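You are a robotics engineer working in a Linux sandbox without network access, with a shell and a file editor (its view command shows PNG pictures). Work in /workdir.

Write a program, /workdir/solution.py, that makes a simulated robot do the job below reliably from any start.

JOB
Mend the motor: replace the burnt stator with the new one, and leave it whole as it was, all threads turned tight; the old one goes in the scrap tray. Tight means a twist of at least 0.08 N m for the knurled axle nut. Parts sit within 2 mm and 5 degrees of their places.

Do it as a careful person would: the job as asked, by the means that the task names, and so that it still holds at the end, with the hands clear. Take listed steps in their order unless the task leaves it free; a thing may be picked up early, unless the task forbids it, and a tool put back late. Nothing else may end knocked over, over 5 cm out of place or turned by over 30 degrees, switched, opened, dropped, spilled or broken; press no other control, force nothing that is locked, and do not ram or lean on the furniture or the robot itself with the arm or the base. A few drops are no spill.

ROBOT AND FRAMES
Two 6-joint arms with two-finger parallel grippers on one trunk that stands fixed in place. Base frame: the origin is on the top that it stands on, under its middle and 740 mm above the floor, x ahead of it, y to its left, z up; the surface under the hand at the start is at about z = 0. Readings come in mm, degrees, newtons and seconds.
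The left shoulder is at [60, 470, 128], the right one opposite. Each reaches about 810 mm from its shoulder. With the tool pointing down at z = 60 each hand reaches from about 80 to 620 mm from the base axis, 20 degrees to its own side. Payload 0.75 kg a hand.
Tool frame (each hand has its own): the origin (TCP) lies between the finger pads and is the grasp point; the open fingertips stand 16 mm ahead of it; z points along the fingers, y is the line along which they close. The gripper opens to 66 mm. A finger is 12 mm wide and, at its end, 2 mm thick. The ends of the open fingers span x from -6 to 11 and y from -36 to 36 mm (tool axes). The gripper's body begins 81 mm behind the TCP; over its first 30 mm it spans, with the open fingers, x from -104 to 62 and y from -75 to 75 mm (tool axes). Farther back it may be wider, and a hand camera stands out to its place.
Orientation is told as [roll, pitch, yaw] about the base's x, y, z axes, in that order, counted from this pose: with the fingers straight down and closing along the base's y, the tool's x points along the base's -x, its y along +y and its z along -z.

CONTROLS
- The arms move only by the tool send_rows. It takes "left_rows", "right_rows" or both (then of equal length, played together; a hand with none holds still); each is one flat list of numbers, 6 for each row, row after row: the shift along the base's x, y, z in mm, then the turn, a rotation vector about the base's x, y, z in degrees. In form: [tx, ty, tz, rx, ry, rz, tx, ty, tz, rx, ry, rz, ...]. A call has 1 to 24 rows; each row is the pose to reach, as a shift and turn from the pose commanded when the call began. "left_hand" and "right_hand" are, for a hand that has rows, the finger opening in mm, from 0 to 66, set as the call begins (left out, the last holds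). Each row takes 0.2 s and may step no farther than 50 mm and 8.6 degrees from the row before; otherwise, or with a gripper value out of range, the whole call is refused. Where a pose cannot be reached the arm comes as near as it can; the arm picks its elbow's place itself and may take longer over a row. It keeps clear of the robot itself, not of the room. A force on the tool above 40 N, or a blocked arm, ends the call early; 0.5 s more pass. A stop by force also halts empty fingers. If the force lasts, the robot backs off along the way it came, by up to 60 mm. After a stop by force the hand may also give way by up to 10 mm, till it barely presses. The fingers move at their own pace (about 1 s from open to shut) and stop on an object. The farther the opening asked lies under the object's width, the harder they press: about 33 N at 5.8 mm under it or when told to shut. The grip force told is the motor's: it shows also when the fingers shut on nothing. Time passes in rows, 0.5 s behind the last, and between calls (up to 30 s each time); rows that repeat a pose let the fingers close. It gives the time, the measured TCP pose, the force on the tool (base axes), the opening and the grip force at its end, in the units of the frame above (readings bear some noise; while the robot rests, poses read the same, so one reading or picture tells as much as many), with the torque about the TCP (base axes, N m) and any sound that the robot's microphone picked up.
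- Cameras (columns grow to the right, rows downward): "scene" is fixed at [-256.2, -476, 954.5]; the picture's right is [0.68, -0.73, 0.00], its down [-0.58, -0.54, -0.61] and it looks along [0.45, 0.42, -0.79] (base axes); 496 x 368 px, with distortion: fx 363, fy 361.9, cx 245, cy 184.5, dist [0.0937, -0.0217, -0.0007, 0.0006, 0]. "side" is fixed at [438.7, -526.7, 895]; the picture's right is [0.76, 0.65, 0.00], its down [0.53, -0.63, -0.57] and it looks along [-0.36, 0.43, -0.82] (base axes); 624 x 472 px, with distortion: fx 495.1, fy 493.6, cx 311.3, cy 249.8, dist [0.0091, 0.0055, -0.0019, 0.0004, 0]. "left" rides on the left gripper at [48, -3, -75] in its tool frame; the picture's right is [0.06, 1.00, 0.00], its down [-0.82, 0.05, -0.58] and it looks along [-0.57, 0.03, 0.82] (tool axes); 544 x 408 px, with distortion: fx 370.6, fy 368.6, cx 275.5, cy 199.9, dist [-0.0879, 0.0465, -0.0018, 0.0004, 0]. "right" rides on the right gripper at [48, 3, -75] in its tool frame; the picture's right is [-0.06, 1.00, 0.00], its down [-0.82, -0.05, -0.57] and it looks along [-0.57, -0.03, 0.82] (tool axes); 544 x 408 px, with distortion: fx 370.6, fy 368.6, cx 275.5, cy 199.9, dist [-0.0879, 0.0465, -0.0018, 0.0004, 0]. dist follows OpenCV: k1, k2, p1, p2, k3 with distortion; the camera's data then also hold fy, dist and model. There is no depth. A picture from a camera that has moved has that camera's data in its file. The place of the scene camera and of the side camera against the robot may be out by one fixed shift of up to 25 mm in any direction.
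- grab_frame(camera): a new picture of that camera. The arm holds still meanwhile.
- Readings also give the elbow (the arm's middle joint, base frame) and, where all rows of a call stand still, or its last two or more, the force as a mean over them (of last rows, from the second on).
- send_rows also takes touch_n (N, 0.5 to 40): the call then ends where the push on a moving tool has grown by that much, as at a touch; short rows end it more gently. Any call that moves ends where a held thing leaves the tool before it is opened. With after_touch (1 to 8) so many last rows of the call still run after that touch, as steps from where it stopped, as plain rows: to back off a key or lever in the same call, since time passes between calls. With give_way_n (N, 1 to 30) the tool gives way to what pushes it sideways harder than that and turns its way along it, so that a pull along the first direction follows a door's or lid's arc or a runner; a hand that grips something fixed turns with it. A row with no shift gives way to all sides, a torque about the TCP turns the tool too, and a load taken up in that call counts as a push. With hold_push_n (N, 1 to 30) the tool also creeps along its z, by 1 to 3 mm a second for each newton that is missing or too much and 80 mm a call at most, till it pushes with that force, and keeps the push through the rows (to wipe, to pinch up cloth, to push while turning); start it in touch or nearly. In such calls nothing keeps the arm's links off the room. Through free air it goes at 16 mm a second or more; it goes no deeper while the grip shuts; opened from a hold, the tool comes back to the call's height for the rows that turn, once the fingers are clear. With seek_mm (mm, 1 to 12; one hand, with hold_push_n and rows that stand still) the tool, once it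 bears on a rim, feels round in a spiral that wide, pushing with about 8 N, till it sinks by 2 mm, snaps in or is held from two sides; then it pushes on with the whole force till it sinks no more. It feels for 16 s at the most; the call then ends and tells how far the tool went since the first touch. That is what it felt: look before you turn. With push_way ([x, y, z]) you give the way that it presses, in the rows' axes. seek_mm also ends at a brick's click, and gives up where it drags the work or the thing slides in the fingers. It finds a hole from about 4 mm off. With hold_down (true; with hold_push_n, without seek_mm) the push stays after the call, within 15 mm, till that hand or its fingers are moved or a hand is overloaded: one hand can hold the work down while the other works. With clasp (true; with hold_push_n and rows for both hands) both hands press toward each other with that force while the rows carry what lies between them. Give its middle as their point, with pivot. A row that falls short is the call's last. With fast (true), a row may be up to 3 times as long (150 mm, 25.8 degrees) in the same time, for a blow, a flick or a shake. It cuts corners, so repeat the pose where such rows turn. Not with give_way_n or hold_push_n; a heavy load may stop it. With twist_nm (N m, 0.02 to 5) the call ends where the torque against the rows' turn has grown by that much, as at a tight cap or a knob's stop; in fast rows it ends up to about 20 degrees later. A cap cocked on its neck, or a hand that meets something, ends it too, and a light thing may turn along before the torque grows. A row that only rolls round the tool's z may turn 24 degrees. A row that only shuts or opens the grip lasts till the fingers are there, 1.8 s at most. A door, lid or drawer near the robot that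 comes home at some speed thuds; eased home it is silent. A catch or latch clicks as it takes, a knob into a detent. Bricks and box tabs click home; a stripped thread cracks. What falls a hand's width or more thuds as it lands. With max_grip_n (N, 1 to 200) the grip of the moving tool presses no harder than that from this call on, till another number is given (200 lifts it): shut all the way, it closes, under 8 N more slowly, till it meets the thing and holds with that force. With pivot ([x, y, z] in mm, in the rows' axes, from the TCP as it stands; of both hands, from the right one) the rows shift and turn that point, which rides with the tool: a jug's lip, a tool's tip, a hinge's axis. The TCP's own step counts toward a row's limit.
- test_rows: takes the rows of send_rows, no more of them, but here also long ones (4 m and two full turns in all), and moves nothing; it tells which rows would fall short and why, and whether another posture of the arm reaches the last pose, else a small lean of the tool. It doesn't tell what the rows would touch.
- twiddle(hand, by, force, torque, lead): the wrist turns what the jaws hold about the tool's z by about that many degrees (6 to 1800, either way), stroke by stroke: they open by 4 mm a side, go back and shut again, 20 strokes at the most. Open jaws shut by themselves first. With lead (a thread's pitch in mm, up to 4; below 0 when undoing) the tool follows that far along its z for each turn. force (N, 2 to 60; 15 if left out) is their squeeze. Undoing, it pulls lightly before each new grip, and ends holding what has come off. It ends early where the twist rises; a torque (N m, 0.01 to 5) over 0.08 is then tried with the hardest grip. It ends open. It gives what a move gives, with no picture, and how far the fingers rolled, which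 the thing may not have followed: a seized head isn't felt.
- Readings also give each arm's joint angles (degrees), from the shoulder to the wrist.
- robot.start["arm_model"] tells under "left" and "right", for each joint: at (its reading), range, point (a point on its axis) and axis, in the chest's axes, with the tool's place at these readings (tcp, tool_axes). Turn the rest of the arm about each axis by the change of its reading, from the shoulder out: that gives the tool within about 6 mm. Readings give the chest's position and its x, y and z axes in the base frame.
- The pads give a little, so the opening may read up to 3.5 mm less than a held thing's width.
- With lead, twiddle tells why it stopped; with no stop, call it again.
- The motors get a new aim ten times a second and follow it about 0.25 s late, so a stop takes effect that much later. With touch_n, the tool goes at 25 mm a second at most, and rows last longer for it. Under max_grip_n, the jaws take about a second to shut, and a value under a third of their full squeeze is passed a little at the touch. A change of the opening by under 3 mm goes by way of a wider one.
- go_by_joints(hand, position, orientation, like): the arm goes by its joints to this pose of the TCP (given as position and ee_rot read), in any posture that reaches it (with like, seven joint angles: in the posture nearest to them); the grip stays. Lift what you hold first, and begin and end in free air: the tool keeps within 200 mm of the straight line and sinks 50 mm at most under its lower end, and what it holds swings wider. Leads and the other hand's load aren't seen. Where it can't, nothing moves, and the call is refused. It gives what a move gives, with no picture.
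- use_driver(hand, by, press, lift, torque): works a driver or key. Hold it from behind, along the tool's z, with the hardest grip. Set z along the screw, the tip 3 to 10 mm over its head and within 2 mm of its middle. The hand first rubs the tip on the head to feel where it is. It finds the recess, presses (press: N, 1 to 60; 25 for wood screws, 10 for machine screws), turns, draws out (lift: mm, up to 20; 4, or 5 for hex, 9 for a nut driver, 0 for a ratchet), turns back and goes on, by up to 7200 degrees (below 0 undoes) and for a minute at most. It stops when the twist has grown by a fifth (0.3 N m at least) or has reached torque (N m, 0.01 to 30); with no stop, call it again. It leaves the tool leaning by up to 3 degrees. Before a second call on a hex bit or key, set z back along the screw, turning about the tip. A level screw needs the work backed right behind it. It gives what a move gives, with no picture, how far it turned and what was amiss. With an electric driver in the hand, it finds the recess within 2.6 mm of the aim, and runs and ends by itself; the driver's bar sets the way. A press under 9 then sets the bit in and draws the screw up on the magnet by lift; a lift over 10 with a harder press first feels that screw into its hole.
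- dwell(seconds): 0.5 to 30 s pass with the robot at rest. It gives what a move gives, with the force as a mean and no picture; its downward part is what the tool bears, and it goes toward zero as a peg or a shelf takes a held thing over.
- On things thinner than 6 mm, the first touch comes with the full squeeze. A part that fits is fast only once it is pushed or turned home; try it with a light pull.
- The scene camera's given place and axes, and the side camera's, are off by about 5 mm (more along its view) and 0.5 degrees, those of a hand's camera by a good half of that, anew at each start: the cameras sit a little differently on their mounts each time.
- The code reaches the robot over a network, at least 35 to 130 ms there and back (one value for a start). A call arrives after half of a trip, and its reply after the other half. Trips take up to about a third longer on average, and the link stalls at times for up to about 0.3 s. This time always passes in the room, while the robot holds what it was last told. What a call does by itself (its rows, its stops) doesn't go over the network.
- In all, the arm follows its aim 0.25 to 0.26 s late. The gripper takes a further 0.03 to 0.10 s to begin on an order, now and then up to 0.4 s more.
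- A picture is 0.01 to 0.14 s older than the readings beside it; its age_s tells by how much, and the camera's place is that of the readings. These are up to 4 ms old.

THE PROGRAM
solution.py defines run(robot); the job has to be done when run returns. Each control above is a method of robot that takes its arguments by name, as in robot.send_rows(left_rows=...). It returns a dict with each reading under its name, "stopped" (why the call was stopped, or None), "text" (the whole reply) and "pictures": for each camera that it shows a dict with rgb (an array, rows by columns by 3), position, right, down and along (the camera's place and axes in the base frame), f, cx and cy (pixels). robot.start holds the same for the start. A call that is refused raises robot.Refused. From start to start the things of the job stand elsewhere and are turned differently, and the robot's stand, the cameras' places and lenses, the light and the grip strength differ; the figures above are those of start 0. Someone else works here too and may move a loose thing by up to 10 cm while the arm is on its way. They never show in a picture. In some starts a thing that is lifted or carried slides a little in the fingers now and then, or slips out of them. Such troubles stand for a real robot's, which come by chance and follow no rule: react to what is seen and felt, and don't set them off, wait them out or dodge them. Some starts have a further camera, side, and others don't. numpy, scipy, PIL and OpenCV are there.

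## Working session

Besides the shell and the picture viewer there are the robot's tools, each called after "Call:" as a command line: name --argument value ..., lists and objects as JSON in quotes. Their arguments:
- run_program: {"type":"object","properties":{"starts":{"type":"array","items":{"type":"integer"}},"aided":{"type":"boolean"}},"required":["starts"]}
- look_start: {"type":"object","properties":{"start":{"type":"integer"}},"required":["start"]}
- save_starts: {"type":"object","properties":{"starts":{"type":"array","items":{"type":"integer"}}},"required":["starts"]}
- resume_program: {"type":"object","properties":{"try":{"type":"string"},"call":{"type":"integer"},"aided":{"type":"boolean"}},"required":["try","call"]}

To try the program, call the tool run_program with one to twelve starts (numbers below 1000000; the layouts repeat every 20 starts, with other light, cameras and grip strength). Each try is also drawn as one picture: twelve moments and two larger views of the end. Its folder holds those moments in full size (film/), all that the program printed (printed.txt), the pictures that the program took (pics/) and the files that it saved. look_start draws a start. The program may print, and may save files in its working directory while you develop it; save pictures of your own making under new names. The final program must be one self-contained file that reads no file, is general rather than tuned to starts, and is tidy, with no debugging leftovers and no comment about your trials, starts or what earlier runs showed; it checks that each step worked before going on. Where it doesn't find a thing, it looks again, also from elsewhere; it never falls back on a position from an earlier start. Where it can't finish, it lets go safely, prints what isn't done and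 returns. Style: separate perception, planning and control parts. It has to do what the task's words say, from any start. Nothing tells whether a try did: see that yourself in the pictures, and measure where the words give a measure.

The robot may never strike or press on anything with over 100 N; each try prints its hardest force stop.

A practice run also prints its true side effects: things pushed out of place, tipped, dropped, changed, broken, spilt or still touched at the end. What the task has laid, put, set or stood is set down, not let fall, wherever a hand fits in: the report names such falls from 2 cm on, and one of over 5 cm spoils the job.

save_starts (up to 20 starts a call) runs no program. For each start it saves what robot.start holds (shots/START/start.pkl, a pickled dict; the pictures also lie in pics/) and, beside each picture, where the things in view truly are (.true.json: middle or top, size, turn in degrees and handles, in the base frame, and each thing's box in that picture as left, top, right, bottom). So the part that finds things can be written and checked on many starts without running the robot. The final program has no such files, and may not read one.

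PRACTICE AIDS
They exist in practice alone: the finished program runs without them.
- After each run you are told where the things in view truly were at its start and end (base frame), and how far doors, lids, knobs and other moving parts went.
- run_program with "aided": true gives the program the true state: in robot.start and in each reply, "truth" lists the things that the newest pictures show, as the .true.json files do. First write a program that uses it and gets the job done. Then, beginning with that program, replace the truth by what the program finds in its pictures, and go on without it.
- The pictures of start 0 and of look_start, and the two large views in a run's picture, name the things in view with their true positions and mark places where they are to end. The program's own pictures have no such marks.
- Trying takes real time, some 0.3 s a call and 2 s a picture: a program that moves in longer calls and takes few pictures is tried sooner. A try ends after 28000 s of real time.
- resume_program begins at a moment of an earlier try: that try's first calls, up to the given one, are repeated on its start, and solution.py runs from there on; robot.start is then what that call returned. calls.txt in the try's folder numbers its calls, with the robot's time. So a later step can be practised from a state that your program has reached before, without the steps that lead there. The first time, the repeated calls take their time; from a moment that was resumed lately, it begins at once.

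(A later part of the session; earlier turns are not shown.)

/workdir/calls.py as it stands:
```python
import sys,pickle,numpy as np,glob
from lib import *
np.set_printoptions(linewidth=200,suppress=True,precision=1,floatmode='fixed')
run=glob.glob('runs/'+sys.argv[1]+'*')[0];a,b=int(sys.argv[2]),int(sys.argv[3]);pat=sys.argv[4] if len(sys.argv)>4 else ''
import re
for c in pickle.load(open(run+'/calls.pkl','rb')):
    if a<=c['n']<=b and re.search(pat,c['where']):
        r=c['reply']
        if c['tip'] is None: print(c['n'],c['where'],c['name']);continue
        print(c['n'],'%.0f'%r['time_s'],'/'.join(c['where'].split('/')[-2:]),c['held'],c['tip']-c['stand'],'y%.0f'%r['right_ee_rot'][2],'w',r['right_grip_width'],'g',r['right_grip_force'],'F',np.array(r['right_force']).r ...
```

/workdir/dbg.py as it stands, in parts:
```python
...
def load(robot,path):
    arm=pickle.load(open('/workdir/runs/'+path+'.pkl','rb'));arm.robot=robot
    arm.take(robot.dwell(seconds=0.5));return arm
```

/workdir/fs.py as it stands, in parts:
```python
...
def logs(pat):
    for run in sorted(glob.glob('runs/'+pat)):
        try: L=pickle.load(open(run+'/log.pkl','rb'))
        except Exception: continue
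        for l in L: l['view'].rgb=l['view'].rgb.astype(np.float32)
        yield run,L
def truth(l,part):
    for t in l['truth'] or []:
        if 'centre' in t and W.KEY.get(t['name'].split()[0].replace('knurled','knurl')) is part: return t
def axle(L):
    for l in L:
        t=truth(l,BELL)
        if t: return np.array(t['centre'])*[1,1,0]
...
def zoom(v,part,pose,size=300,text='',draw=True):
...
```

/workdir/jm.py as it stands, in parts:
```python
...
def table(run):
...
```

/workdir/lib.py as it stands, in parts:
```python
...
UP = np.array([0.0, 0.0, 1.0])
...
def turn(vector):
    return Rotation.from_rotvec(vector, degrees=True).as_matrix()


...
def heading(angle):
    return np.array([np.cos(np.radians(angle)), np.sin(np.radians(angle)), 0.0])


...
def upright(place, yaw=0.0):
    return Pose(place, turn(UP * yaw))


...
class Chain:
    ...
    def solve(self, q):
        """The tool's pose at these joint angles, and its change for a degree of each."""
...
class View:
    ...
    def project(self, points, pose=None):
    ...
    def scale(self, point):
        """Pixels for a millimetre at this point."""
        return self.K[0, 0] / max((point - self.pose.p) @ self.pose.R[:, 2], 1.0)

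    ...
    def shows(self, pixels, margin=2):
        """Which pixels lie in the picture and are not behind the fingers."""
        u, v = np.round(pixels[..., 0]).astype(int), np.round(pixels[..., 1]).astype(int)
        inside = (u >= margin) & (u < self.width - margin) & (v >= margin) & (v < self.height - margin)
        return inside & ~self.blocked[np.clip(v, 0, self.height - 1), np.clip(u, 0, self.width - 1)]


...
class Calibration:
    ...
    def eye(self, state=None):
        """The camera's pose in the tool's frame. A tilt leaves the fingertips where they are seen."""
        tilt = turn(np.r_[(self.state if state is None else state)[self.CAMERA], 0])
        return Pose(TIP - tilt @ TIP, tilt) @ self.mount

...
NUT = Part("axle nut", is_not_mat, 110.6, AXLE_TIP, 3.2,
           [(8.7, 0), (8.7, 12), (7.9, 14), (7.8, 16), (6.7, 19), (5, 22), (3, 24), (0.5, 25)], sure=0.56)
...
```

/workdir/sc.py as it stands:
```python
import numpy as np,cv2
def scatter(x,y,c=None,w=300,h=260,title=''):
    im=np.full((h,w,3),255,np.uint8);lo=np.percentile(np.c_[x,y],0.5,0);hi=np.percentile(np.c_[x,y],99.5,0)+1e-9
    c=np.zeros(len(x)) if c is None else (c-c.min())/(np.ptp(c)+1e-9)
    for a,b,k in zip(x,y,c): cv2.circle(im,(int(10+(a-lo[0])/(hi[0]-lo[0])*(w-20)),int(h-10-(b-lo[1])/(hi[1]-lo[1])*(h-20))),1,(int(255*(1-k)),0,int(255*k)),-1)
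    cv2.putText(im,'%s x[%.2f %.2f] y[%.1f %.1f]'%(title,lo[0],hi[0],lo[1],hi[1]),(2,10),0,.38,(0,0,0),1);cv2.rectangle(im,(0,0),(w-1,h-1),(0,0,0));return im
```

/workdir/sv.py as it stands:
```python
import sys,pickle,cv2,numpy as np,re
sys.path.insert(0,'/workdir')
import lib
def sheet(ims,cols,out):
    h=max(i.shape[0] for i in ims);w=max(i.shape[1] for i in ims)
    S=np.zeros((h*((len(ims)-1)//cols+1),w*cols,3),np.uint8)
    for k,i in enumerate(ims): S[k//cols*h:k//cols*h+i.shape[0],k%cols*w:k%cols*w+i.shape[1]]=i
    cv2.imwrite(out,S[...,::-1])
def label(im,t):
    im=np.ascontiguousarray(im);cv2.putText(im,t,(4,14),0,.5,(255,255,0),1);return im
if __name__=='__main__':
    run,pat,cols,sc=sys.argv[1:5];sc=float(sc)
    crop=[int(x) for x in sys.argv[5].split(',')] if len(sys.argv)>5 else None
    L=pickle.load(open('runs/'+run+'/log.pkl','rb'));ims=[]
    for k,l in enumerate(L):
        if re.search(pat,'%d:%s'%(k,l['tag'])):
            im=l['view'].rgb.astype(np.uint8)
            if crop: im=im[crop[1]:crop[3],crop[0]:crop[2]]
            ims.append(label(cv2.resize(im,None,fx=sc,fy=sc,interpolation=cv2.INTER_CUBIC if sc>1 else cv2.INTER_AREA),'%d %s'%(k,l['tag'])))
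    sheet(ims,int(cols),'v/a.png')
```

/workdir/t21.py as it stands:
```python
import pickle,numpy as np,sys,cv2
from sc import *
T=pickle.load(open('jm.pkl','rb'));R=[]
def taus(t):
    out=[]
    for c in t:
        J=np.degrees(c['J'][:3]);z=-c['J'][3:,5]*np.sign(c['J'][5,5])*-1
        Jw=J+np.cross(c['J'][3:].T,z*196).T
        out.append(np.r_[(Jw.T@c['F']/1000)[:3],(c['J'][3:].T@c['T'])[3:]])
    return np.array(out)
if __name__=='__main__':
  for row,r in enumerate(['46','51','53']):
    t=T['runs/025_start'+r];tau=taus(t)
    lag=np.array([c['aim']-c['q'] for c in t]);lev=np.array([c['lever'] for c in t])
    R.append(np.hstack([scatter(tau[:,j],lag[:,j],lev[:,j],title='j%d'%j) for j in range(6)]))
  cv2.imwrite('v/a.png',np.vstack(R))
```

```bash
cd /workdir; grep -h '!' runs/02[45]*/printed.txt | cut -c1-170; cat > t24.py <<'E'
from jm import *
B=np.array([0.3,2.05,1.0,0.15,0.45,0.25]);G=np.array([0,-1.1,0.5,0,0,0])
for run in ['runs/025_start49','runs/025_start54','runs/025_start56','runs/024_start44']:
    t=table(run);k=[i for i,c in enumerate(t) if c['stopped']]
    if not k: continue
    k=k[0]
    def res(a,c):
        d=c['q']-a['q'];return c['aim']-c['q']-np.sign(d)*B/2-G*c['lever']/300,np.abs(d[1:3]).min()>0.5 and 'move/move' in c['where']
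    pre=np.array([res(a,c)[0] for a,c in zip(t[:k-1],t[1:k]) if res(a,c)[1]]);off=np.median(pre,0)
    c=t[k];print(run,c['n'],c['where'],'prev cmd - meas',c['J']@(t[k-1]['aim']-c['q']),'row',c['step'],'\n  sag',c['J']@(off+G*c['lever']/300),'prev lag',c['J']@(t[k-1]['aim']-t[k-1]['q']),'yaw',(c['q'][0]-c['q'][5]).round())
    n=0
    for a,c in zip(t[k:],t[k+1:]):
        r,ok=res(a,c)
        if c['stopped']: break
        if ok and n<7: n+=1;print('   ',c['n'],'true-believed',-c['J']@(r-off),'yaw',(c['q'][0]-c['q'][5]).round())
E
python t24.py
```

```text
  ! 246 323.0 take_off/draw_up/rise/move propel stopped in row 10 (right hand): the held thing left the tool; the commanded pose is now the measured one stopped in row 10
  ! 493 579.0 pick_up/settle  stopped in row 1 (right hand): the force on the tool passed its limit at 43 N (the readings are from after the stop); the commanded pose is 
  ! 494 580.8 pick_up/close_on/grip  None stops so far: 1, the hardest at 43 N
  ! 495 583.2 pick_up/draw_up/rise/move axle n None stops so far: 1, the hardest at 43 N
  ! 497 585.5 put_on/travel/move/move axle n None stops so far: 1, the hardest at 43 N
  ! 498 588.3 put_on/travel/move/move axle n None stops so far: 1, the hardest at 43 N
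  ! 499 589.1 put_on/travel/move/move axle n None stops so far: 1, the hardest at 43 N
  ! 501 590.2 put_on/move/move axle n None stops so far: 1, the hardest at 43 N
  ! 503 591.2 put_on/glide/move axle n None stops so far: 1, the hardest at 43 N
  ! 504 591.9 put_on/glide/move axle n None stops so far: 1, the hardest at 43 N
  ! 505 592.7 put_on/glide/move axle n None stops so far: 1, the hardest at 43 N
  ! 506 593.5 put_on/settle axle n None stops so far: 1, the hardest at 43 N
  ! 507 594.3 put_on/settle axle n None stops so far: 1, the hardest at 43 N
  ! 508 595.1 put_on/settle axle n None stops so far: 1, the hardest at 43 N
  ! 509 595.8 put_on/lower/move axle n None stops so far: 1, the hardest at 43 N
  ! 510 596.6 put_on/lower/move axle n None stops so far: 1, the hardest at 43 N
  ! 511 597.4 put_on/lower/move axle n None stops so far: 1, the hardest at 43 N
  ! 512 598.4 put_on/lower/move axle n None stops so far: 1, the hardest at 43 N
  ! 513 599.3 put_on/lower/move axle n None stops so far: 1, the hardest at 43 N
  ! 514 600.1 put_on/lower/ease axle n None stops so far: 1, the hardest at 43 N
  ! 515 602.1 screw_on/roll  None stops so far: 1, the hardest at 43 N
  ! 516 604.3 screw_on/around_nut/grip  None stops so far: 1, the hardest at 43 N
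  ! 517 607.1 screw_on/around_nut/roll  None stops so far: 1, the hardest at 43 N
  ! 518 607.9 screw_on/around_nut/settle  None stops so far: 1, the hardest at 43 N
  ! 519 608.7 screw_on/around_nut/settle  None stops so far: 1, the hardest at 43 N
  ! 520 609.6 screw_on/around_nut/settle  None stops so far: 1, the hardest at 43 N
  ! 521 610.4 screw_on/around_nut/settle  None stops so far: 1, the hardest at 43 N
  ! 522 612.4 screw_on/grip_nut/grip  None stops so far: 1, the hardest at 43 N
  ! 523 615.3 screw_on/roll  None stops so far: 1, the hardest at 43 N
  ! 524 616.6 screw_on/around_nut/grip  None stops so far: 1, the hardest at 43 N
  ! 525 619.4 screw_on/around_nut/roll  None stops so far: 1, the hardest at 43 N
  ! 526 620.2 screw_on/around_nut/settle  None stops so far: 1, the hardest at 43 N
  ! 527 621.0 screw_on/around_nut/settle  None stops so far: 1, the hardest at 43 N
  ! 528 623.0 screw_on/grip_nut/grip  None stops so far: 1, the hardest at 43 N
  ! 529 625.3 screw_on/roll  None stops so far: 1, the hardest at 43 N
  ! 530 626.7 screw_on/around_nut/grip  None stops so far: 1, the hardest at 43 N
  ! 531 629.5 screw_on/around_nut/roll  None stops so far: 1, the hardest at 43 N
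  ! 532 630.4 screw_on/around_nut/settle  None stops so far: 1, the hardest at 43 N
  ! 533 631.1 screw_on/around_nut/settle  None stops so far: 1, the hardest at 43 N
  ! 534 633.3 screw_on/grip_nut/grip  None stops so far: 1, the hardest at 43 N
  ! 535 636.2 screw_on/roll  None stops so far: 1, the hardest at 43 N
  ! 536 637.6 screw_on/around_nut/grip  None stops so far: 1, the hardest at 43 N
  ! 537 640.4 screw_on/around_nut/roll  None stops so far: 1, the hardest at 43 N
  ! 538 641.1 screw_on/around_nut/settle  None stops so far: 1, the hardest at 43 N
  ! 539 641.9 screw_on/around_nut/settle  None stops so far: 1, the hardest at 43 N
  ! 540 642.7 screw_on/around_nut/settle  None stops so far: 1, the hardest at 43 N
  ! 541 644.9 screw_on/grip_nut/grip  None stops so far: 1, the hardest at 43 N
  ! 542 647.6 screw_on/roll  None stops so far: 1, the hardest at 43 N
  ! 543 649.9 screw_on/around_nut/grip  None stops so far: 1, the hardest at 43 N
  ! 544 652.6 screw_on/around_nut/roll  None stops so far: 1, the hardest at 43 N
  ! 545 653.4 screw_on/around_nut/settle  None stops so far: 1, the hardest at 43 N
  ! 546 654.2 screw_on/around_nut/settle  None stops so far: 1, the hardest at 43 N
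  ! 547 656.4 screw_on/grip_nut/grip  None stops so far: 1, the hardest at 43 N
  ! 548 659.3 screw_on/roll  None stops so far: 1, the hardest at 43 N
  ! 549 660.6 screw_on/around_nut/grip  None stops so far: 1, the hardest at 43 N
  ! 550 663.4 screw_on/around_nut/roll  None stops so far: 1, the hardest at 43 N
  ! 551 664.2 screw_on/around_nut/settle  None stops so far: 1, the hardest at 43 N
  ! 552 666.2 screw_on/grip_nut/grip  None stops so far: 1, the hardest at 43 N
  ! 553 668.5 screw_on/roll  None stops so far: 1, the hardest at 43 N
  ! 554 669.9 screw_on/around_nut/grip  None stops so far: 1, the hardest at 43 N
  ! 555 672.7 screw_on/around_nut/roll  None stops so far: 1, the hardest at 43 N
  ! 556 673.5 screw_on/around_nut/settle  None stops so far: 1, the hardest at 43 N
  ! 557 674.3 screw_on/around_nut/settle  None stops so far: 1, the hardest at 43 N
  ! 558 675.0 screw_on/around_nut/settle  None stops so far: 1, the hardest at 43 N
  ! 559 675.8 screw_on/around_nut/settle  None stops so far: 1, the hardest at 43 N
  ! 560 677.8 screw_on/grip_nut/grip  None stops so far: 1, the hardest at 43 N
  ! 561 680.7 screw_on/roll  None stops so far: 1, the hardest at 43 N
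  ! 562 682.9 screw_on/around_nut/grip  None stops so far: 1, the hardest at 43 N
  ! 563 685.7 screw_on/around_nut/roll  None stops so far: 1, the hardest at 43 N
  ! 564 686.5 screw_on/around_nut/settle  None stops so far: 1, the hardest at 43 N
  ! 565 688.6 screw_on/grip_nut/grip  None stops so far: 1, the hardest at 43 N
  ! 566 690.0 screw_on/roll  None stops so far: 1, the hardest at 43 N
  ! 567 691.2 screw_on/roll  None stops so far: 1, the hardest at 43 N
  ! 568 692.6 screw_on/roll  None stops so far: 1, the hardest at 43 N
  ! 569 694.0 screw_on/roll  None stops so far: 1, the hardest at 43 N
  ! 570 695.8 screw_on/around_nut/grip  None stops so far: 1, the hardest at 43 N
  ! 571 698.5 screw_on/around_nut/roll  None stops so far: 1, the hardest at 43 N
  ! 572 699.3 screw_on/around_nut/settle  None stops so far: 1, the hardest at 43 N
  ! 573 701.3 screw_on/grip_nut/grip  None stops so far: 1, the hardest at 43 N
  ! 574 702.7 screw_on/roll  None stops so far: 1, the hardest at 43 N
  ! 575 704.0 screw_on/roll  None stops so far: 1, the hardest at 43 N
  ! 576 705.5 screw_on/roll  None stops so far: 1, the hardest at 43 N
  ! 577 706.9 screw_on/roll  None stops so far: 1, the hardest at 43 N
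  ! 578 708.3 screw_on/around_nut/grip  None stops so far: 1, the hardest at 43 N
  ! 579 711.1 screw_on/around_nut/roll  None stops so far: 1, the hardest at 43 N
  ! 580 711.8 screw_on/around_nut/settle  None stops so far: 1, the hardest at 43 N
  ! 581 713.8 screw_on/grip_nut/grip  None stops so far: 1, the hardest at 43 N
  ! 582 715.1 screw_on/roll  None stops so far: 1, the hardest at 43 N
  ! 583 716.5 screw_on/roll  None stops so far: 1, the hardest at 43 N
  ! 584 717.8 screw_on/roll  None stops so far: 1, the hardest at 43 N
  ! 585 719.3 screw_on/roll  None stops so far: 1, the hardest at 43 N
  ! 586 720.7 screw_on/around_nut/grip  None stops so far: 1, the hardest at 43 N
  ! 587 723.5 screw_on/around_nut/roll  None stops so far: 1, the hardest at 43 N
  ! 588 724.2 screw_on/around_nut/settle  None stops so far: 1, the hardest at 43 N
  ! 589 726.4 screw_on/grip_nut/grip  None stops so far: 1, the hardest at 43 N
  ! 590 727.6 screw_on/roll  None stops so far: 1, the hardest at 43 N
  ! 591 728.8 screw_on/roll  None stops so far: 1, the hardest at 43 N
  ! 592 730.4 screw_on/roll  None stops so far: 1, the hardest at 43 N
  ! 593 731.7 screw_on/roll  None stops so far: 1, the hardest at 43 N
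  ! 594 733.9 screw_on/around_nut/grip  None stops so far: 1, the hardest at 43 N
  ! 595 736.7 screw_on/around_nut/roll  None stops so far: 1, the hardest at 43 N
  ! 596 737.5 screw_on/around_nut/settle  None stops so far: 1, the hardest at 43 N
  ! 597 738.3 screw_on/around_nut/settle  None stops so far: 1, the hardest at 43 N
  ! 598 740.5 screw_on/grip_nut/grip  None stops so far: 1, the hardest at 43 N
  ! 599 741.6 screw_on/roll  None stops so far: 1, the hardest at 43 N
  ! 600 743.0 screw_on/roll  None stops so far: 1, the hardest at 43 N
  ! 601 744.4 screw_on/tighten/around_nut/grip  None stops so far: 1, the hardest at 43 N
  ! 602 745.9 screw_on/tighten/around_nut/roll  None stops so far: 1, the hardest at 43 N
  ! 603 746.6 screw_on/tighten/around_nut/settle  None stops so far: 1, the hardest at 43 N
  ! 604 747.5 screw_on/tighten/around_nut/settle  None stops so far: 1, the hardest at 43 N
  ! 605 749.6 screw_on/tighten/grip_nut/grip  None stops so far: 1, the hardest at 43 N
  ! 606 750.4 screw_on/tighten/roll  None stops so far: 1, the hardest at 43 N
  ! 607 751.2 screw_on/tighten/roll  None stops so far: 1, the hardest at 43 N
  ! 608 752.0 screw_on/tighten/roll  None stops so far: 1, the hardest at 43 N
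  ! 609 752.8 screw_on/tighten/roll  None stops so far: 1, the hardest at 43 N
  ! 610 753.5 screw_on/tighten/roll  None stops so far: 1, the hardest at 43 N
  ! 611 755.5 withdraw/grip  None stops so far: 1, the hardest at 43 N
  ! 612 757.9 withdraw/rise/move  None stops so far: 1, the hardest at 43 N
  ! 613 759.9 withdraw/move/move  None stops so far: 1, the hardest at 43 N
  ! 76 103 persist/unscrew/rise/move  stopped in row 1 (right hand): the held thing left the tool; the commanded pose is now the measured one
  ! 161 223 persist/unscrew/roll  stopped in row 8 (right hand): the held thing left the tool; the commanded pose is now the measured one
  ! 50 68 persist/unscrew/rise/move  stopped in row 1 (right hand): the held thing left the tool; the commanded pose is now the measured one
runs/025_start49 76 persist/unscrew/rise/move prev cmd - meas [-1.7  2.6 -3.6  1.1 -0.3  0.3] row [ 2.1  0.9  8.5  0.5 -0.1 -0.5] 
  sag [ 0.6  1.6  7.8  1.5 -0.5 -0.2] prev lag [-1.7  3.1  8.7  1.7 -0.4  1.0] yaw 179.0
    79 true-believed [ 0.3  2.1  6.5 -0.1 -1.8  0.2] yaw 89.0
    82 true-believed [-0.1  1.0 -0.6 -1.1 -1.6 -0.3] yaw 88.0
    182 true-believed [ 1.1 -0.2 16.2  2.2 -0.6 -0.2] yaw 179.0
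    183 true-believed [-1.1  1.4  5.8 -0.1 -1.3  0.5] yaw 104.0
    186 true-believed [ 1.1  1.6  4.0 -0.1 -1.5  0.1] yaw 103.0
    187 true-believed [-1.0 -1.9  5.2 -0.3 -1.4  0.1] yaw 102.0
    198 true-believed [-0.2  3.0  6.1  0.1 -1.7  0.5] yaw 105.0
runs/025_start54 161 persist/unscrew/roll prev cmd - meas [ -10.8   12.8    6.6    1.9    1.4 -119.8] row [  -0.2   -0.1    0.0   -5.0   12.9 -179.2] 
  sag [ 0.9  1.3  9.6  1.9 -0.2 -0.2] prev lag [-0.1  1.6  6.6  1.6 -0.3  0.1] yaw 118.0
    166 true-believed [-1.8  0.0  7.9  1.2 -0.2 -1.5] yaw 87.0
    187 true-believed [-2.9  0.8  6.7  1.7 -0.5 -1.3] yaw 89.0
    190 true-believed [-3.1 -1.6  4.9  0.9 -0.3 -1.9] yaw 88.0
    191 true-believed [-5.2 -0.6  7.1  1.1 -0.4 -1.5] yaw 87.0
    203 true-believed [-3.0  0.5  6.6  1.1 -0.4 -1.6] yaw 88.0
    204 true-believed [-2.6 -0.9  7.6  1.0 -0.3 -1.6] yaw 88.0
    207 true-believed [-1.3 -0.3  4.1  0.7 -0.2 -1.8] yaw 89.0
runs/025_start56 50 persist/unscrew/rise/move prev cmd - meas [-5.4  3.9 21.2  3.5  0.2  0.4] row [ 4.7 -1.4  5.3 -0.1 -0.5 -0.0] 
  sag [ 0.5  1.5 11.1  2.0 -0.3 -0.1] prev lag [-5.9  3.6 22.7  3.3  0.3  0.4] yaw 176.0
    58 true-believed [-1.3  3.8  6.2 -0.2 -1.8  0.0] yaw 89.0
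runs/024_start44 246 take_off/draw_up/rise/move prev cmd - meas [  3.0   2.5 -29.1   1.5  -0.1  -0.2] row [ 0.1 -0.1 55.0  1.9 -0.3 -0.2] 
  sag [ 2.2  0.4 11.5  1.7 -0.1 -0.2] prev lag [ 3.4  1.1  6.3  1.3  0.1 -0.1] yaw 88.0
```

```bash
cd /workdir; cat > t25.py <<'E'
import pickle,numpy as np,sys
from lib import *
np.set_printoptions(linewidth=200,suppress=True,precision=2,floatmode='fixed',sign=' ')
T=pickle.load(open('jm.pkl','rb'))
B=np.array([0.3,2.05,1.0,0.15,0.45,0.25]);G=np.array([0,-1.1,0.5,0,0,0])
def ev(runs,ga,gb,keep=0.8,verbose=False):
    R=[[] for _ in range(6)];offs=[]
    for r in runs:
        t=T['runs/025_start'+r];off=np.array([-0.2,0.85,-0.65,0.15,-0.45,0]);D=np.zeros(6);n=0
        for a,c in zip(t,t[1:]):
            yaw=c['q'][0]-c['q'][5];Q=turn(UP*yaw);M=np.eye(6);M[3:,3:]=Q
            sag=off+G*c['lever']/300
            if c['stopped']: D=M.T@c['J']@sag*keep;n=0;continue
            if any(w in c['where'] for w in('lower','grip','roll','ease')) or ('rise' in c['where'] and 'unscrew' in c['where']): continue
            d=c['q']-a['q'];lag=c['aim']-c['q']+np.linalg.solve(c['J'],M@D);mv=abs(d)>0.2
            err=lag-np.sign(d)*B/2-sag
            for j in range(6):
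                if mv[j]: R[j].append(err[j])
            n+=1;e=np.clip(err,-1,1)*mv
            off=off+ga*e;D=D-M.T@c['J']@e*max(gb,1/(n+1.5))*(gb>0)
        offs.append(np.r_[off,D])
    if verbose: print(np.array(offs))
    return np.array([np.mean(np.abs(x))*1.25 for x in R])
A=['44','46','47','48','51','52','53','55'];S=['49','54','56']
for ga,gb in((0.2,0),(0.1,0.1),(0.05,0.1),(0.05,0.05),(0.1,0.05),(0.02,0.1),(0,0.1),(0,0.2),(0.05,0.2)): print(ga,gb,ev(A,ga,gb),ev(S,ga,gb),ev(S,ga,gb,0))
ev(A+S,0.05,0.1,verbose=True)
E
python t25.py
```

```text
0.2 0 [ 0.23  0.42  0.36  0.17  0.33  0.27] [ 0.20  0.54  0.47  0.24  0.40  0.30] [ 0.35  0.84  0.85  0.50  0.72  0.47]
0.1 0.1 [ 0.24  0.45  0.37  0.16  0.32  0.26] [ 0.18  0.52  0.42  0.16  0.31  0.27] [ 0.20  0.61  0.55  0.20  0.41  0.27]
0.05 0.1 [ 0.24  0.45  0.37  0.16  0.32  0.26] [ 0.18  0.51  0.41  0.17  0.31  0.27] [ 0.19  0.57  0.54  0.21  0.41  0.28]
0.05 0.05 [ 0.24  0.44  0.37  0.16  0.33  0.26] [ 0.18  0.51  0.41  0.17  0.31  0.27] [ 0.20  0.57  0.55  0.21  0.42  0.28]
0.1 0.05 [ 0.24  0.44  0.37  0.15  0.33  0.26] [ 0.18  0.52  0.41  0.16  0.31  0.27] [ 0.20  0.60  0.55  0.21  0.41  0.28]
0.02 0.1 [ 0.24  0.44  0.38  0.17  0.33  0.26] [ 0.18  0.51  0.42  0.18  0.31  0.27] [ 0.20  0.55  0.54  0.22  0.42  0.28]
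0 0.1 [ 0.25  0.44  0.39  0.18  0.34  0.27] [ 0.20  0.51  0.43  0.21  0.34  0.28] [ 0.21  0.54  0.55  0.24  0.45  0.30]
0 0.2 [ 0.25  0.45  0.39  0.18  0.34  0.27] [ 0.20  0.52  0.44  0.21  0.34  0.28] [ 0.21  0.54  0.53  0.24  0.42  0.29]
0.05 0.2 [ 0.24  0.46  0.38  0.16  0.33  0.27] [ 0.18  0.52  0.42  0.17  0.32  0.27] [ 0.20  0.57  0.52  0.20  0.40  0.28]
[[-0.34  0.62 -0.42  0.04 -0.67 -0.09  0.00  0.16 -1.50 -0.13  0.10  0.06]
 [-0.21  0.70 -0.45  0.10 -0.62  0.04  0.38  0.67 -1.48  0.05 -0.22 -0.03]
 [-0.17  0.65 -0.37  0.21 -0.70  0.06  0.01  0.37 -0.04 -0.03  0.12 -0.04]
 [-0.29  0.76 -0.50  0.05 -0.71 -0.03 -0.10 -0.13 -2.28 -0.06  0.13  0.14]
 [-0.14  0.70 -0.59  0.03 -0.62  0.04  1.16  0.10 -1.88  0.08 -0.33 -0.17]
 [-0.18  0.76 -0.64  0.05 -0.54 -0.00 -0.38 -0.64  0.31 -0.17  0.06 -0.13]
 [-0.26  0.62 -0.39  0.11 -0.70  0.00  0.66 -0.32 -1.99 -0.13  0.17 -0.05]
 [-0.28  0.67 -0.26  0.09 -0.77 -0.13  0.92 -1.84 -0.93 -0.22  0.07 -0.12]
 [-0.12  0.79 -0.78  0.12 -0.38 -0.01 -0.42  1.98  9.28 -1.42  0.13 -0.24]
 [-0.02  0.68 -0.36  0.07 -0.79 -0.17 -2.51  1.31  6.29 -0.30 -0.87 -1.27]
 [-0.21  0.63 -0.47  0.11 -0.58 -0.07  1.88  1.44  7.43 -1.60  0.07 -0.13]]
```

```bash
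cd /workdir; cat > t26.py <<'E'
import pickle,numpy as np,sys
from t21 import taus
np.set_printoptions(linewidth=200,suppress=True,precision=1,floatmode='fixed',sign=' ')
T=pickle.load(open('jm.pkl','rb'))
for r,t in T.items():
    tau=taus(t)
    g=np.array(['glide' in c['where'] for c in t]);F=np.array([c['F'] for c in t])
    s=np.array(['put_on/settle' in c['where'] for c in t])
    print(r[-2:],'glide Fz',np.percentile(F[g,2],[0,10,50,90,100]),'tau2',np.percentile(tau[g,2],[0,10,50,90,100]),'tau1',np.percentile(tau[g,1],[0,10,50,90,100]),'settle',F[s,2].max() if s.any() else 0)
t=T['runs/025_start51'];tau=taus(t)
for k,c in enumerate(t):
    if 'lower/ease' in c['where']: print(t[k-1]['n'],t[k-1]['where'][8:],t[k-1]['F'],tau[k-1,1:3],t[k-2]['F'],tau[k-2,1:3])
E
python t26.py
```

```text
44 glide Fz [-6.4  2.9  5.1  6.0  6.2] tau2 [-2.0 -1.9 -1.7 -1.1  2.3] tau1 [-2.5 -1.9 -1.4 -0.5  3.3] settle 4.1
46 glide Fz [ 1.2  3.6  4.7  5.7  7.2] tau2 [-1.9 -1.6 -1.4 -1.1  1.3] tau1 [-2.1 -1.9 -1.4 -1.2  1.2] settle 4.1
47 glide Fz [ 2.0  4.3  5.0  6.0  6.9] tau2 [-2.0 -1.9 -1.7 -1.4  1.4] tau1 [-2.3 -2.1 -1.6 -1.4 -1.0] settle 0
48 glide Fz [ 1.6  3.5  4.6  5.7  6.4] tau2 [-1.9 -1.7 -1.4 -1.2 -0.6] tau1 [-2.7 -1.6 -1.2  2.5  3.9] settle 4.4
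49 glide Fz [ 1.3  2.9  4.5  5.7  6.0] tau2 [-1.6 -1.5 -1.3 -0.1  0.2] tau1 [-2.3 -2.2 -1.5 -1.0 -0.2] settle 0
51 glide Fz [ 1.2  2.5  4.5  5.4  5.9] tau2 [-1.8 -1.6 -1.4 -0.6  1.0] tau1 [-2.2 -2.0 -1.3 -1.1  2.7] settle 3.7
52 glide Fz [ 1.2  2.0  4.9  6.7  6.9] tau2 [-2.1 -1.7 -1.6 -1.1  1.2] tau1 [-2.0 -1.7 -1.4  1.5  3.3] settle 0
53 glide Fz [ 1.7  4.0  4.8  6.1  6.7] tau2 [-2.2 -1.9 -1.6 -1.3  1.3] tau1 [-2.4 -2.1 -1.6 -1.1  2.5] settle 5.3
54 glide Fz [ 2.1  2.3  4.4  5.5  6.2] tau2 [-1.8 -1.7 -1.4  0.3  0.5] tau1 [-2.1 -1.7 -1.3  2.5  3.2] settle 4.7
55 glide Fz [ 2.3  3.7  4.8  6.3  6.6] tau2 [-2.2 -1.9 -1.6 -1.4  0.8] tau1 [-2.3 -2.1 -1.3  2.0  2.8] settle 4.8
56 glide Fz [ 3.5  3.7  4.5  5.3  5.5] tau2 [-1.7 -1.7 -1.6 -1.5 -1.5] tau1 [-2.1 -1.7 -0.1  1.4  1.8] settle 0
164 park/set_down/lower/creep [  3.5   4.4  14.8] [-4.2 -4.4] [ 0.4  2.0  5.0] [-1.4 -1.5]
192 park/set_down/lower/creep [-2.1 -3.7 15.3] [-3.9 -2.2] [ 1.9 -1.1  6.1] [-1.4 -1.3]
218 park/set_down/lower/creep [  0.4   0.2  12.3] [-5.9 -3.4] [ 0.4  2.4  2.8] [-1.1 -1.1]
246 park/set_down/lower/creep [-0.9 -2.0 13.1] [-3.5 -2.4] [ 1.3  0.8  5.3] [-1.2 -1.5]
274 scrap/set_down/lower/creep [-0.4  3.2 16.1] [-4.1 -4.2] [-0.7 -0.3  4.7] [-1.3 -1.0]
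317 put_on/lower/creep [ 1.0 -0.2 15.2] [-6.9 -4.3] [-1.2 -5.1  7.0] [-4.0 -1.5]
356 put_on/lower/creep [  1.3   8.4  14.8] [-5.4 -5.1] [-0.1 -4.6  6.3] [-3.6 -1.3]
394 put_on/lower/creep [  1.1   5.5  15.4] [-6.0 -4.9] [ 0.9  1.7  5.0] [-2.0 -1.6]
428 put_on/lower/creep [  1.5   8.5  14.9] [-5.2 -5.0] [ 0.2  1.4  5.8] [-2.4 -1.8]
459 put_on/lower/creep [  0.5   8.0  12.8] [-4.2 -4.3] [  1.0  10.6   9.9] [-2.4 -3.6]
```

```bash
cd /workdir; cat > t27.py <<'E'
import pickle,numpy as np,glob
for run in sorted(glob.glob('runs/025*')):
    C=pickle.load(open(run+'/calls.pkl','rb'))
    g=[(c['reply']['time_s'],c['reply']['right_grip_force']) for c in C if c['name']=='send_rows' and c['reply']['right_grip_force']>10 and c['reply']['right_grip_width']>10]
    if not g: continue
    g=np.array(g);print(run[-2:],[int(round(np.median(x[:,1]))) for x in np.array_split(g,min(12,len(g)))])
E
python t27.py; python calls.py 025_start48 500 700 'screw_on' | tail -75 | cut -c1-100 | awk 'NR<8 || /tighten/' | tail -42
```

```text
44 [33, 33, 33, 33, 33, 33, 33, 33, 32, 33, 33, 33]
46 [33, 33, 33, 33, 33, 33, 33, 33, 33, 33, 33, 33]
47 [31, 31, 31, 31, 31, 31, 31, 31, 31, 31, 31, 31]
48 [22, 22, 22, 22, 22, 22, 22, 22, 22, 22, 22, 22]
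49 [33, 33, 33, 33, 33, 33, 33, 33, 33, 33, 33, 33]
51 [27, 27, 27, 27, 27, 27, 27, 27, 27, 27, 27, 27]
52 [31, 31, 31, 31, 31, 31, 31, 31, 31, 31, 31, 31]
53 [33, 33, 33, 33, 33, 33, 33, 33, 33, 33, 33, 33]
54 [33, 33, 33, 33, 33, 33, 33, 33, 33, 33, 33, 33]
55 [26, 26, 26, 26, 26, 26, 26, 26, 26, 26, 26, 26]
56 [22, 22, 22]
583 721 tighten/roll  [  0.9  -1.3 112.5] y132 w 16.8 g 21.6 F [1 4 5] T 0.15 
584 722 tighten/roll  [  0.8  -1.4 112.4] y128 w 16.4 g 21.6 F [1 1 4] T 0.17 
585 723 tighten/roll  [  0.7  -1.4 112.3] y123 w 16.5 g 21.5 F [ -1 -11   1] T 0.13 
586 724 tighten/roll  [  0.6  -1.5 112.3] y118 w 16.5 g 23.0 F [1 3 5] T 0.17 
587 724 tighten/roll  [  0.5  -1.5 112.3] y114 w 16.6 g 22.4 F [ 0 -2  2] T 0.18 
588 725 tighten/roll  [  0.5  -1.9 112.3] y110 w 17.0 g 21.7 F [ -2 -12   0] T 0.2 
589 726 tighten/roll  [  0.3  -1.8 112.2] y105 w 17.0 g 21.6 F [ 0 -3  2] T 0.14 
590 727 tighten/roll  [  0.1  -1.8 112.2] y100 w 17.0 g 21.8 F [ 0 -4  2] T 0.15 
591 728 tighten/roll  [ -0.1  -1.8 112.1] y96 w 17.0 g 22.1 F [0 0 3] T 0.13 
592 728 tighten/roll  [ -0.1  -1.8 112.1] y91 w 16.6 g 22.6 F [0 0 3] T 0.12 
593 729 tighten/roll  [ -0.7  -1.7 111.9] y86 w 16.7 g 22.4 F [ -2 -14   1] T 0.13 
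594 730 tighten/roll  [ -0.9  -1.7 111.9] y82 w 16.7 g 22.1 F [-1 -9  0] T 0.12 
595 731 tighten/roll  [ -1.0  -1.6 111.8] y77 w 16.7 g 21.6 F [0 0 3] T 0.16 
596 732 tighten/roll  [ -1.3  -1.9 111.8] y72 w 16.9 g 21.9 F [ 0 -4  4] T 0.14 
610 750 tighten/roll  [  0.5  -1.1 113.2] y132 w 16.6 g 22.3 F [ 0 -7  0] T 0.16 
611 750 tighten/roll  [  0.5  -1.2 113.3] y128 w 16.6 g 21.6 F [1 0 0] T 0.16 
612 751 tighten/roll  [  0.3  -1.2 113.3] y123 w 16.4 g 22.3 F [2 2 0] T 0.12 
613 752 tighten/roll  [  0.2  -1.3 113.3] y118 w 16.4 g 21.7 F [1 0 1] T 0.16 
614 753 tighten/roll  [  0.1  -1.4 113.3] y114 w 16.5 g 21.8 F [1 0 0] T 0.17 
615 754 tighten/roll  [  0.1  -1.4 113.4] y109 w 16.6 g 22.0 F [ 2 -1  0] T 0.17 
616 754 tighten/roll  [  0.3  -1.3 113.3] y105 w 16.6 g 22.0 F [ 2 -1  0] T 0.12 
617 755 tighten/roll  [  0.2  -1.6 113.3] y100 w 16.6 g 22.5 F [ 1 -1  0] T 0.1 
618 756 tighten/roll  [  0.0  -2.1 113.5] y96 w 16.5 g 22.0 F [1 1 0] T 0.13 
619 757 tighten/roll  [ -0.1  -2.4 113.5] y91 w 16.5 g 21.7 F [ -2 -15  -4] T 0.09 
620 758 tighten/roll  [ -0.3  -2.1 113.4] y86 w 16.7 g 21.6 F [1 0 0] T 0.18 
621 758 tighten/roll  [ -0.6  -2.4 113.4] y81 w 16.3 g 21.8 F [ -2 -11  -1] T 0.13 
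622 759 tighten/roll  [ -1.0  -2.2 113.2] y77 w 16.3 g 22.1 F [ 1 -6  0] T 0.11 
623 760 tighten/roll  [ -1.1  -2.2 113.2] y72 w 16.5 g 21.2 F [-1 -8  0] T 0.12 
635 774 tighten/roll  [  0.8  -1.0 113.2] y132 w 16.5 g 21.9 F [ 1 -3  0] T 0.15 
636 775 tighten/roll  [  0.6  -0.9 113.4] y127 w 16.5 g 22.0 F [2 3 0] T 0.16 
637 776 tighten/roll  [  0.5  -0.7 113.4] y123 w 16.7 g 21.6 F [4 9 1] T 0.13 
638 777 tighten/roll  [  0.3  -0.7 113.4] y119 w 16.7 g 22.1 F [ 3 10  2] T 0.16 
639 778 tighten/roll  [  0.2  -0.7 113.4] y114 w 16.8 g 22.1 F [ 3 10  1] T 0.17 
640 778 tighten/roll  [ -0.1  -0.3 113.4] y110 w 16.8 g 22.5 F [2 7 0] T 0.2 
641 779 tighten/roll  [ -0.2  -0.1 113.4] y106 w 16.8 g 21.9 F [ 4 14  5] T 0.16 
642 780 tighten/roll  [ -0.3   0.1 113.3] y101 w 16.8 g 21.9 F [ 4 15  5] T 0.16 
643 781 tighten/roll  [ -0.2   0.3 113.3] y96 w 16.8 g 22.2 F [ 3 14  5] T 0.12 
644 782 tighten/roll  [ -0.2   0.5 113.3] y92 w 16.6 g 21.8 F [4 7 1] T 0.16 
645 782 tighten/roll  [ -0.2   0.6 113.3] y88 w 16.5 g 21.9 F [3 7 1] T 0.18 
646 783 tighten/roll  [  0.1   1.0 113.1] y83 w 16.3 g 21.9 F [ 4 14  6] T 0.18 
647 784 tighten/roll  [  0.2   1.2 113.1] y79 w 16.3 g 21.9 F [3 7 1] T 0.14 
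648 785 tighten/roll  [  0.3   1.2 113.1] y74 w 16.8 g 21.6 F [1 2 0] T 0.12 
```

```bash
cd /workdir; python - <<'E'
from fs import *
ims=[]
for pat in('025_start44','025_start55'):
  for run,L in logs(pat):
    ks=[k for k,l in enumerate(L) if 'park' in l['tag']][:3]+list(range(len(L)))[-9:]
    for k in ks:
        l=L[k];t=truth(l,NUT);print(run[-2:],k,l['tag'],t and t['centre'],l.get('loose',{}).get('axle nut') and l['loose']['axle nut'].p.round())
    for k in (ks[2],ks[3],ks[4],ks[5]): ims.append(label(L[k]['view'].rgb.astype(np.uint8),'%d %s'%(k,L[k]['tag'])))
sheet([cv2.resize(i,None,fx=.8,fy=.8) for i in ims],4,'v/a.png')
E
```

```text
44 13 164 persist/park/look [75.0, -296.0, 178.0] None
44 14 167 persist/park/set_down/look [74.0, -261.0, 45.0] None
44 15 175 persist/park/look [74.0, -265.0, 12.0] None
44 70 479 persist/pick_up/approach/search/sweep [74.0, -265.0, 12.0] None
44 71 483 persist/pick_up/approach/look [74.0, -265.0, 12.0] [ 148. -316.    0.]
44 72 488 persist/pick_up/approach/search/sweep [74.0, -265.0, 12.0] None
44 73 492 persist/pick_up/approach/search/sweep [74.0, -265.0, 12.0] None
44 74 496 persist/pick_up/approach/look [74.0, -265.0, 12.0] [ 208. -205.    0.]
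44 75 500 persist/pick_up/approach/look [74.0, -265.0, 12.0] [  67. -262.    0.]
44 76 503 persist/pick_up/approach/search/sweep [74.0, -265.0, 12.0] None
44 77 507 persist/pick_up/approach/search/sweep [74.0, -265.0, 12.0] None
44 78 511 persist/pick_up/approach/look [74.0, -265.0, 12.0] [ 207. -208.    0.]
55 13 156 persist/park/look [352.0, -259.0, 179.0] None
55 14 159 persist/park/set_down/look [351.0, -227.0, 44.0] None
55 15 166 persist/park/look [354.0, -228.0, 12.0] None
55 80 469 persist/pick_up/approach/search/sweep [354.0, -228.0, 12.0] None
55 81 473 persist/pick_up/approach/search/sweep [354.0, -228.0, 12.0] None
55 82 476 persist/pick_up/approach/search/sweep [354.0, -228.0, 12.0] None
55 83 479 persist/pick_up/approach/search/sweep [354.0, -228.0, 12.0] None
55 84 483 persist/pick_up/approach/look [354.0, -228.0, 12.0] [ 351. -229.    0.]
55 85 486 persist/pick_up/approach/search/sweep [354.0, -228.0, 12.0] None
55 86 490 persist/pick_up/approach/search/sweep [354.0, -228.0, 12.0] None
55 87 493 persist/pick_up/approach/search/sweep [354.0, -228.0, 12.0] None
55 88 496 persist/pick_up/approach/search/sweep [354.0, -228.0, 12.0] None
```

View /workdir/v/a.png

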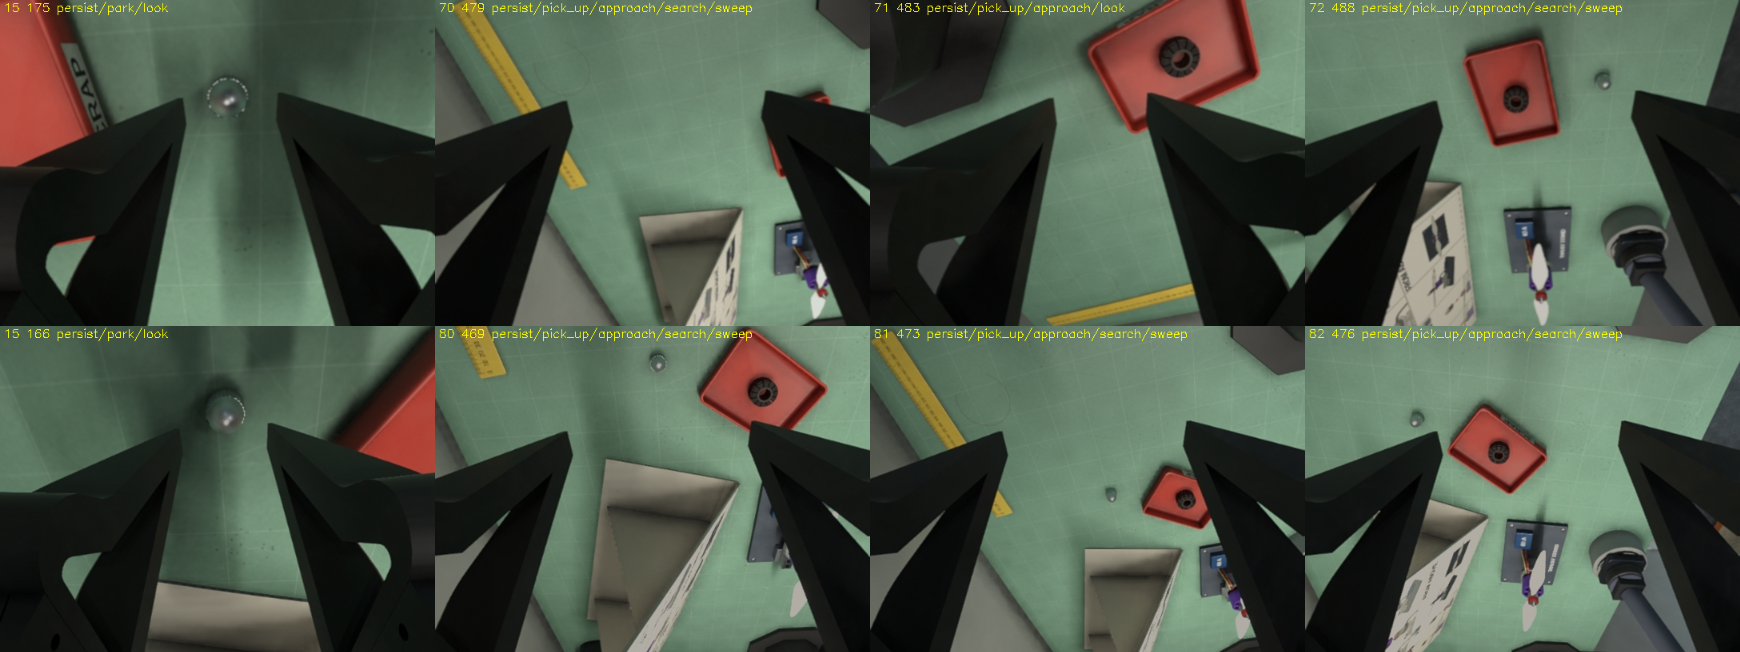

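```bash
cd /workdir; cat > nutset.py <<'E'
from fs import *
out=[]
for run,L in logs('02[345]*'):
    ax=axle(L)
    st=[l['stand'] for l in L if 'stand' in l]
    if ax is None or not st: continue
    for k,l in enumerate(L):
        t=truth(l,NUT);v=l['view']
        if not t or t['centre'][2]>16 or t['tilt']>5 or l['held']=='axle nut': continue
        s=l.get('stand',st[-1]);p=np.array(t['centre'])*[1,1,0]+(s.p-ax)
        px=v.project(p+UP*12)
        ring=v.project(p+[heading(a)*9+UP*z for a in range(0,360,45) for z in (0,20)])
        v.rgb=v.rgb.astype(np.uint8)
        out.append(dict(run=run[5:],k=k,tag=l['tag'],view=v,p=p,vis=v.shows(ring).mean(),held=l['held'],scale=v.scale(p+UP*12)))
pickle.dump(out,open('nutset.pkl','wb'));print(len(out),sum(o['vis']==1 for o in out))
E
python nutset.py; cat > t28.py <<'E'
from fs import *
S=[o for o in pickle.load(open('nutset.pkl','rb')) if o['vis']==1 and 'axle' not in str(o['held'])]
ims=[]
S2=[o for o in S if 'pick_up' in o['tag'] and not o['held'] or o['scale']>2.5]
for o in S2[::max(1,len(S2)//60)][:60]:
    o['view'].rgb=o['view'].rgb.astype(np.float32)
    ims.append(zoom(o['view'],NUT,upright(o['p']),150,'%s %d %.1f'%(o['run'][-2:],o['k'],o['scale']),False))
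sheet(ims,12,'v/a.png')
E
python t28.py
```

```text
863 174
```

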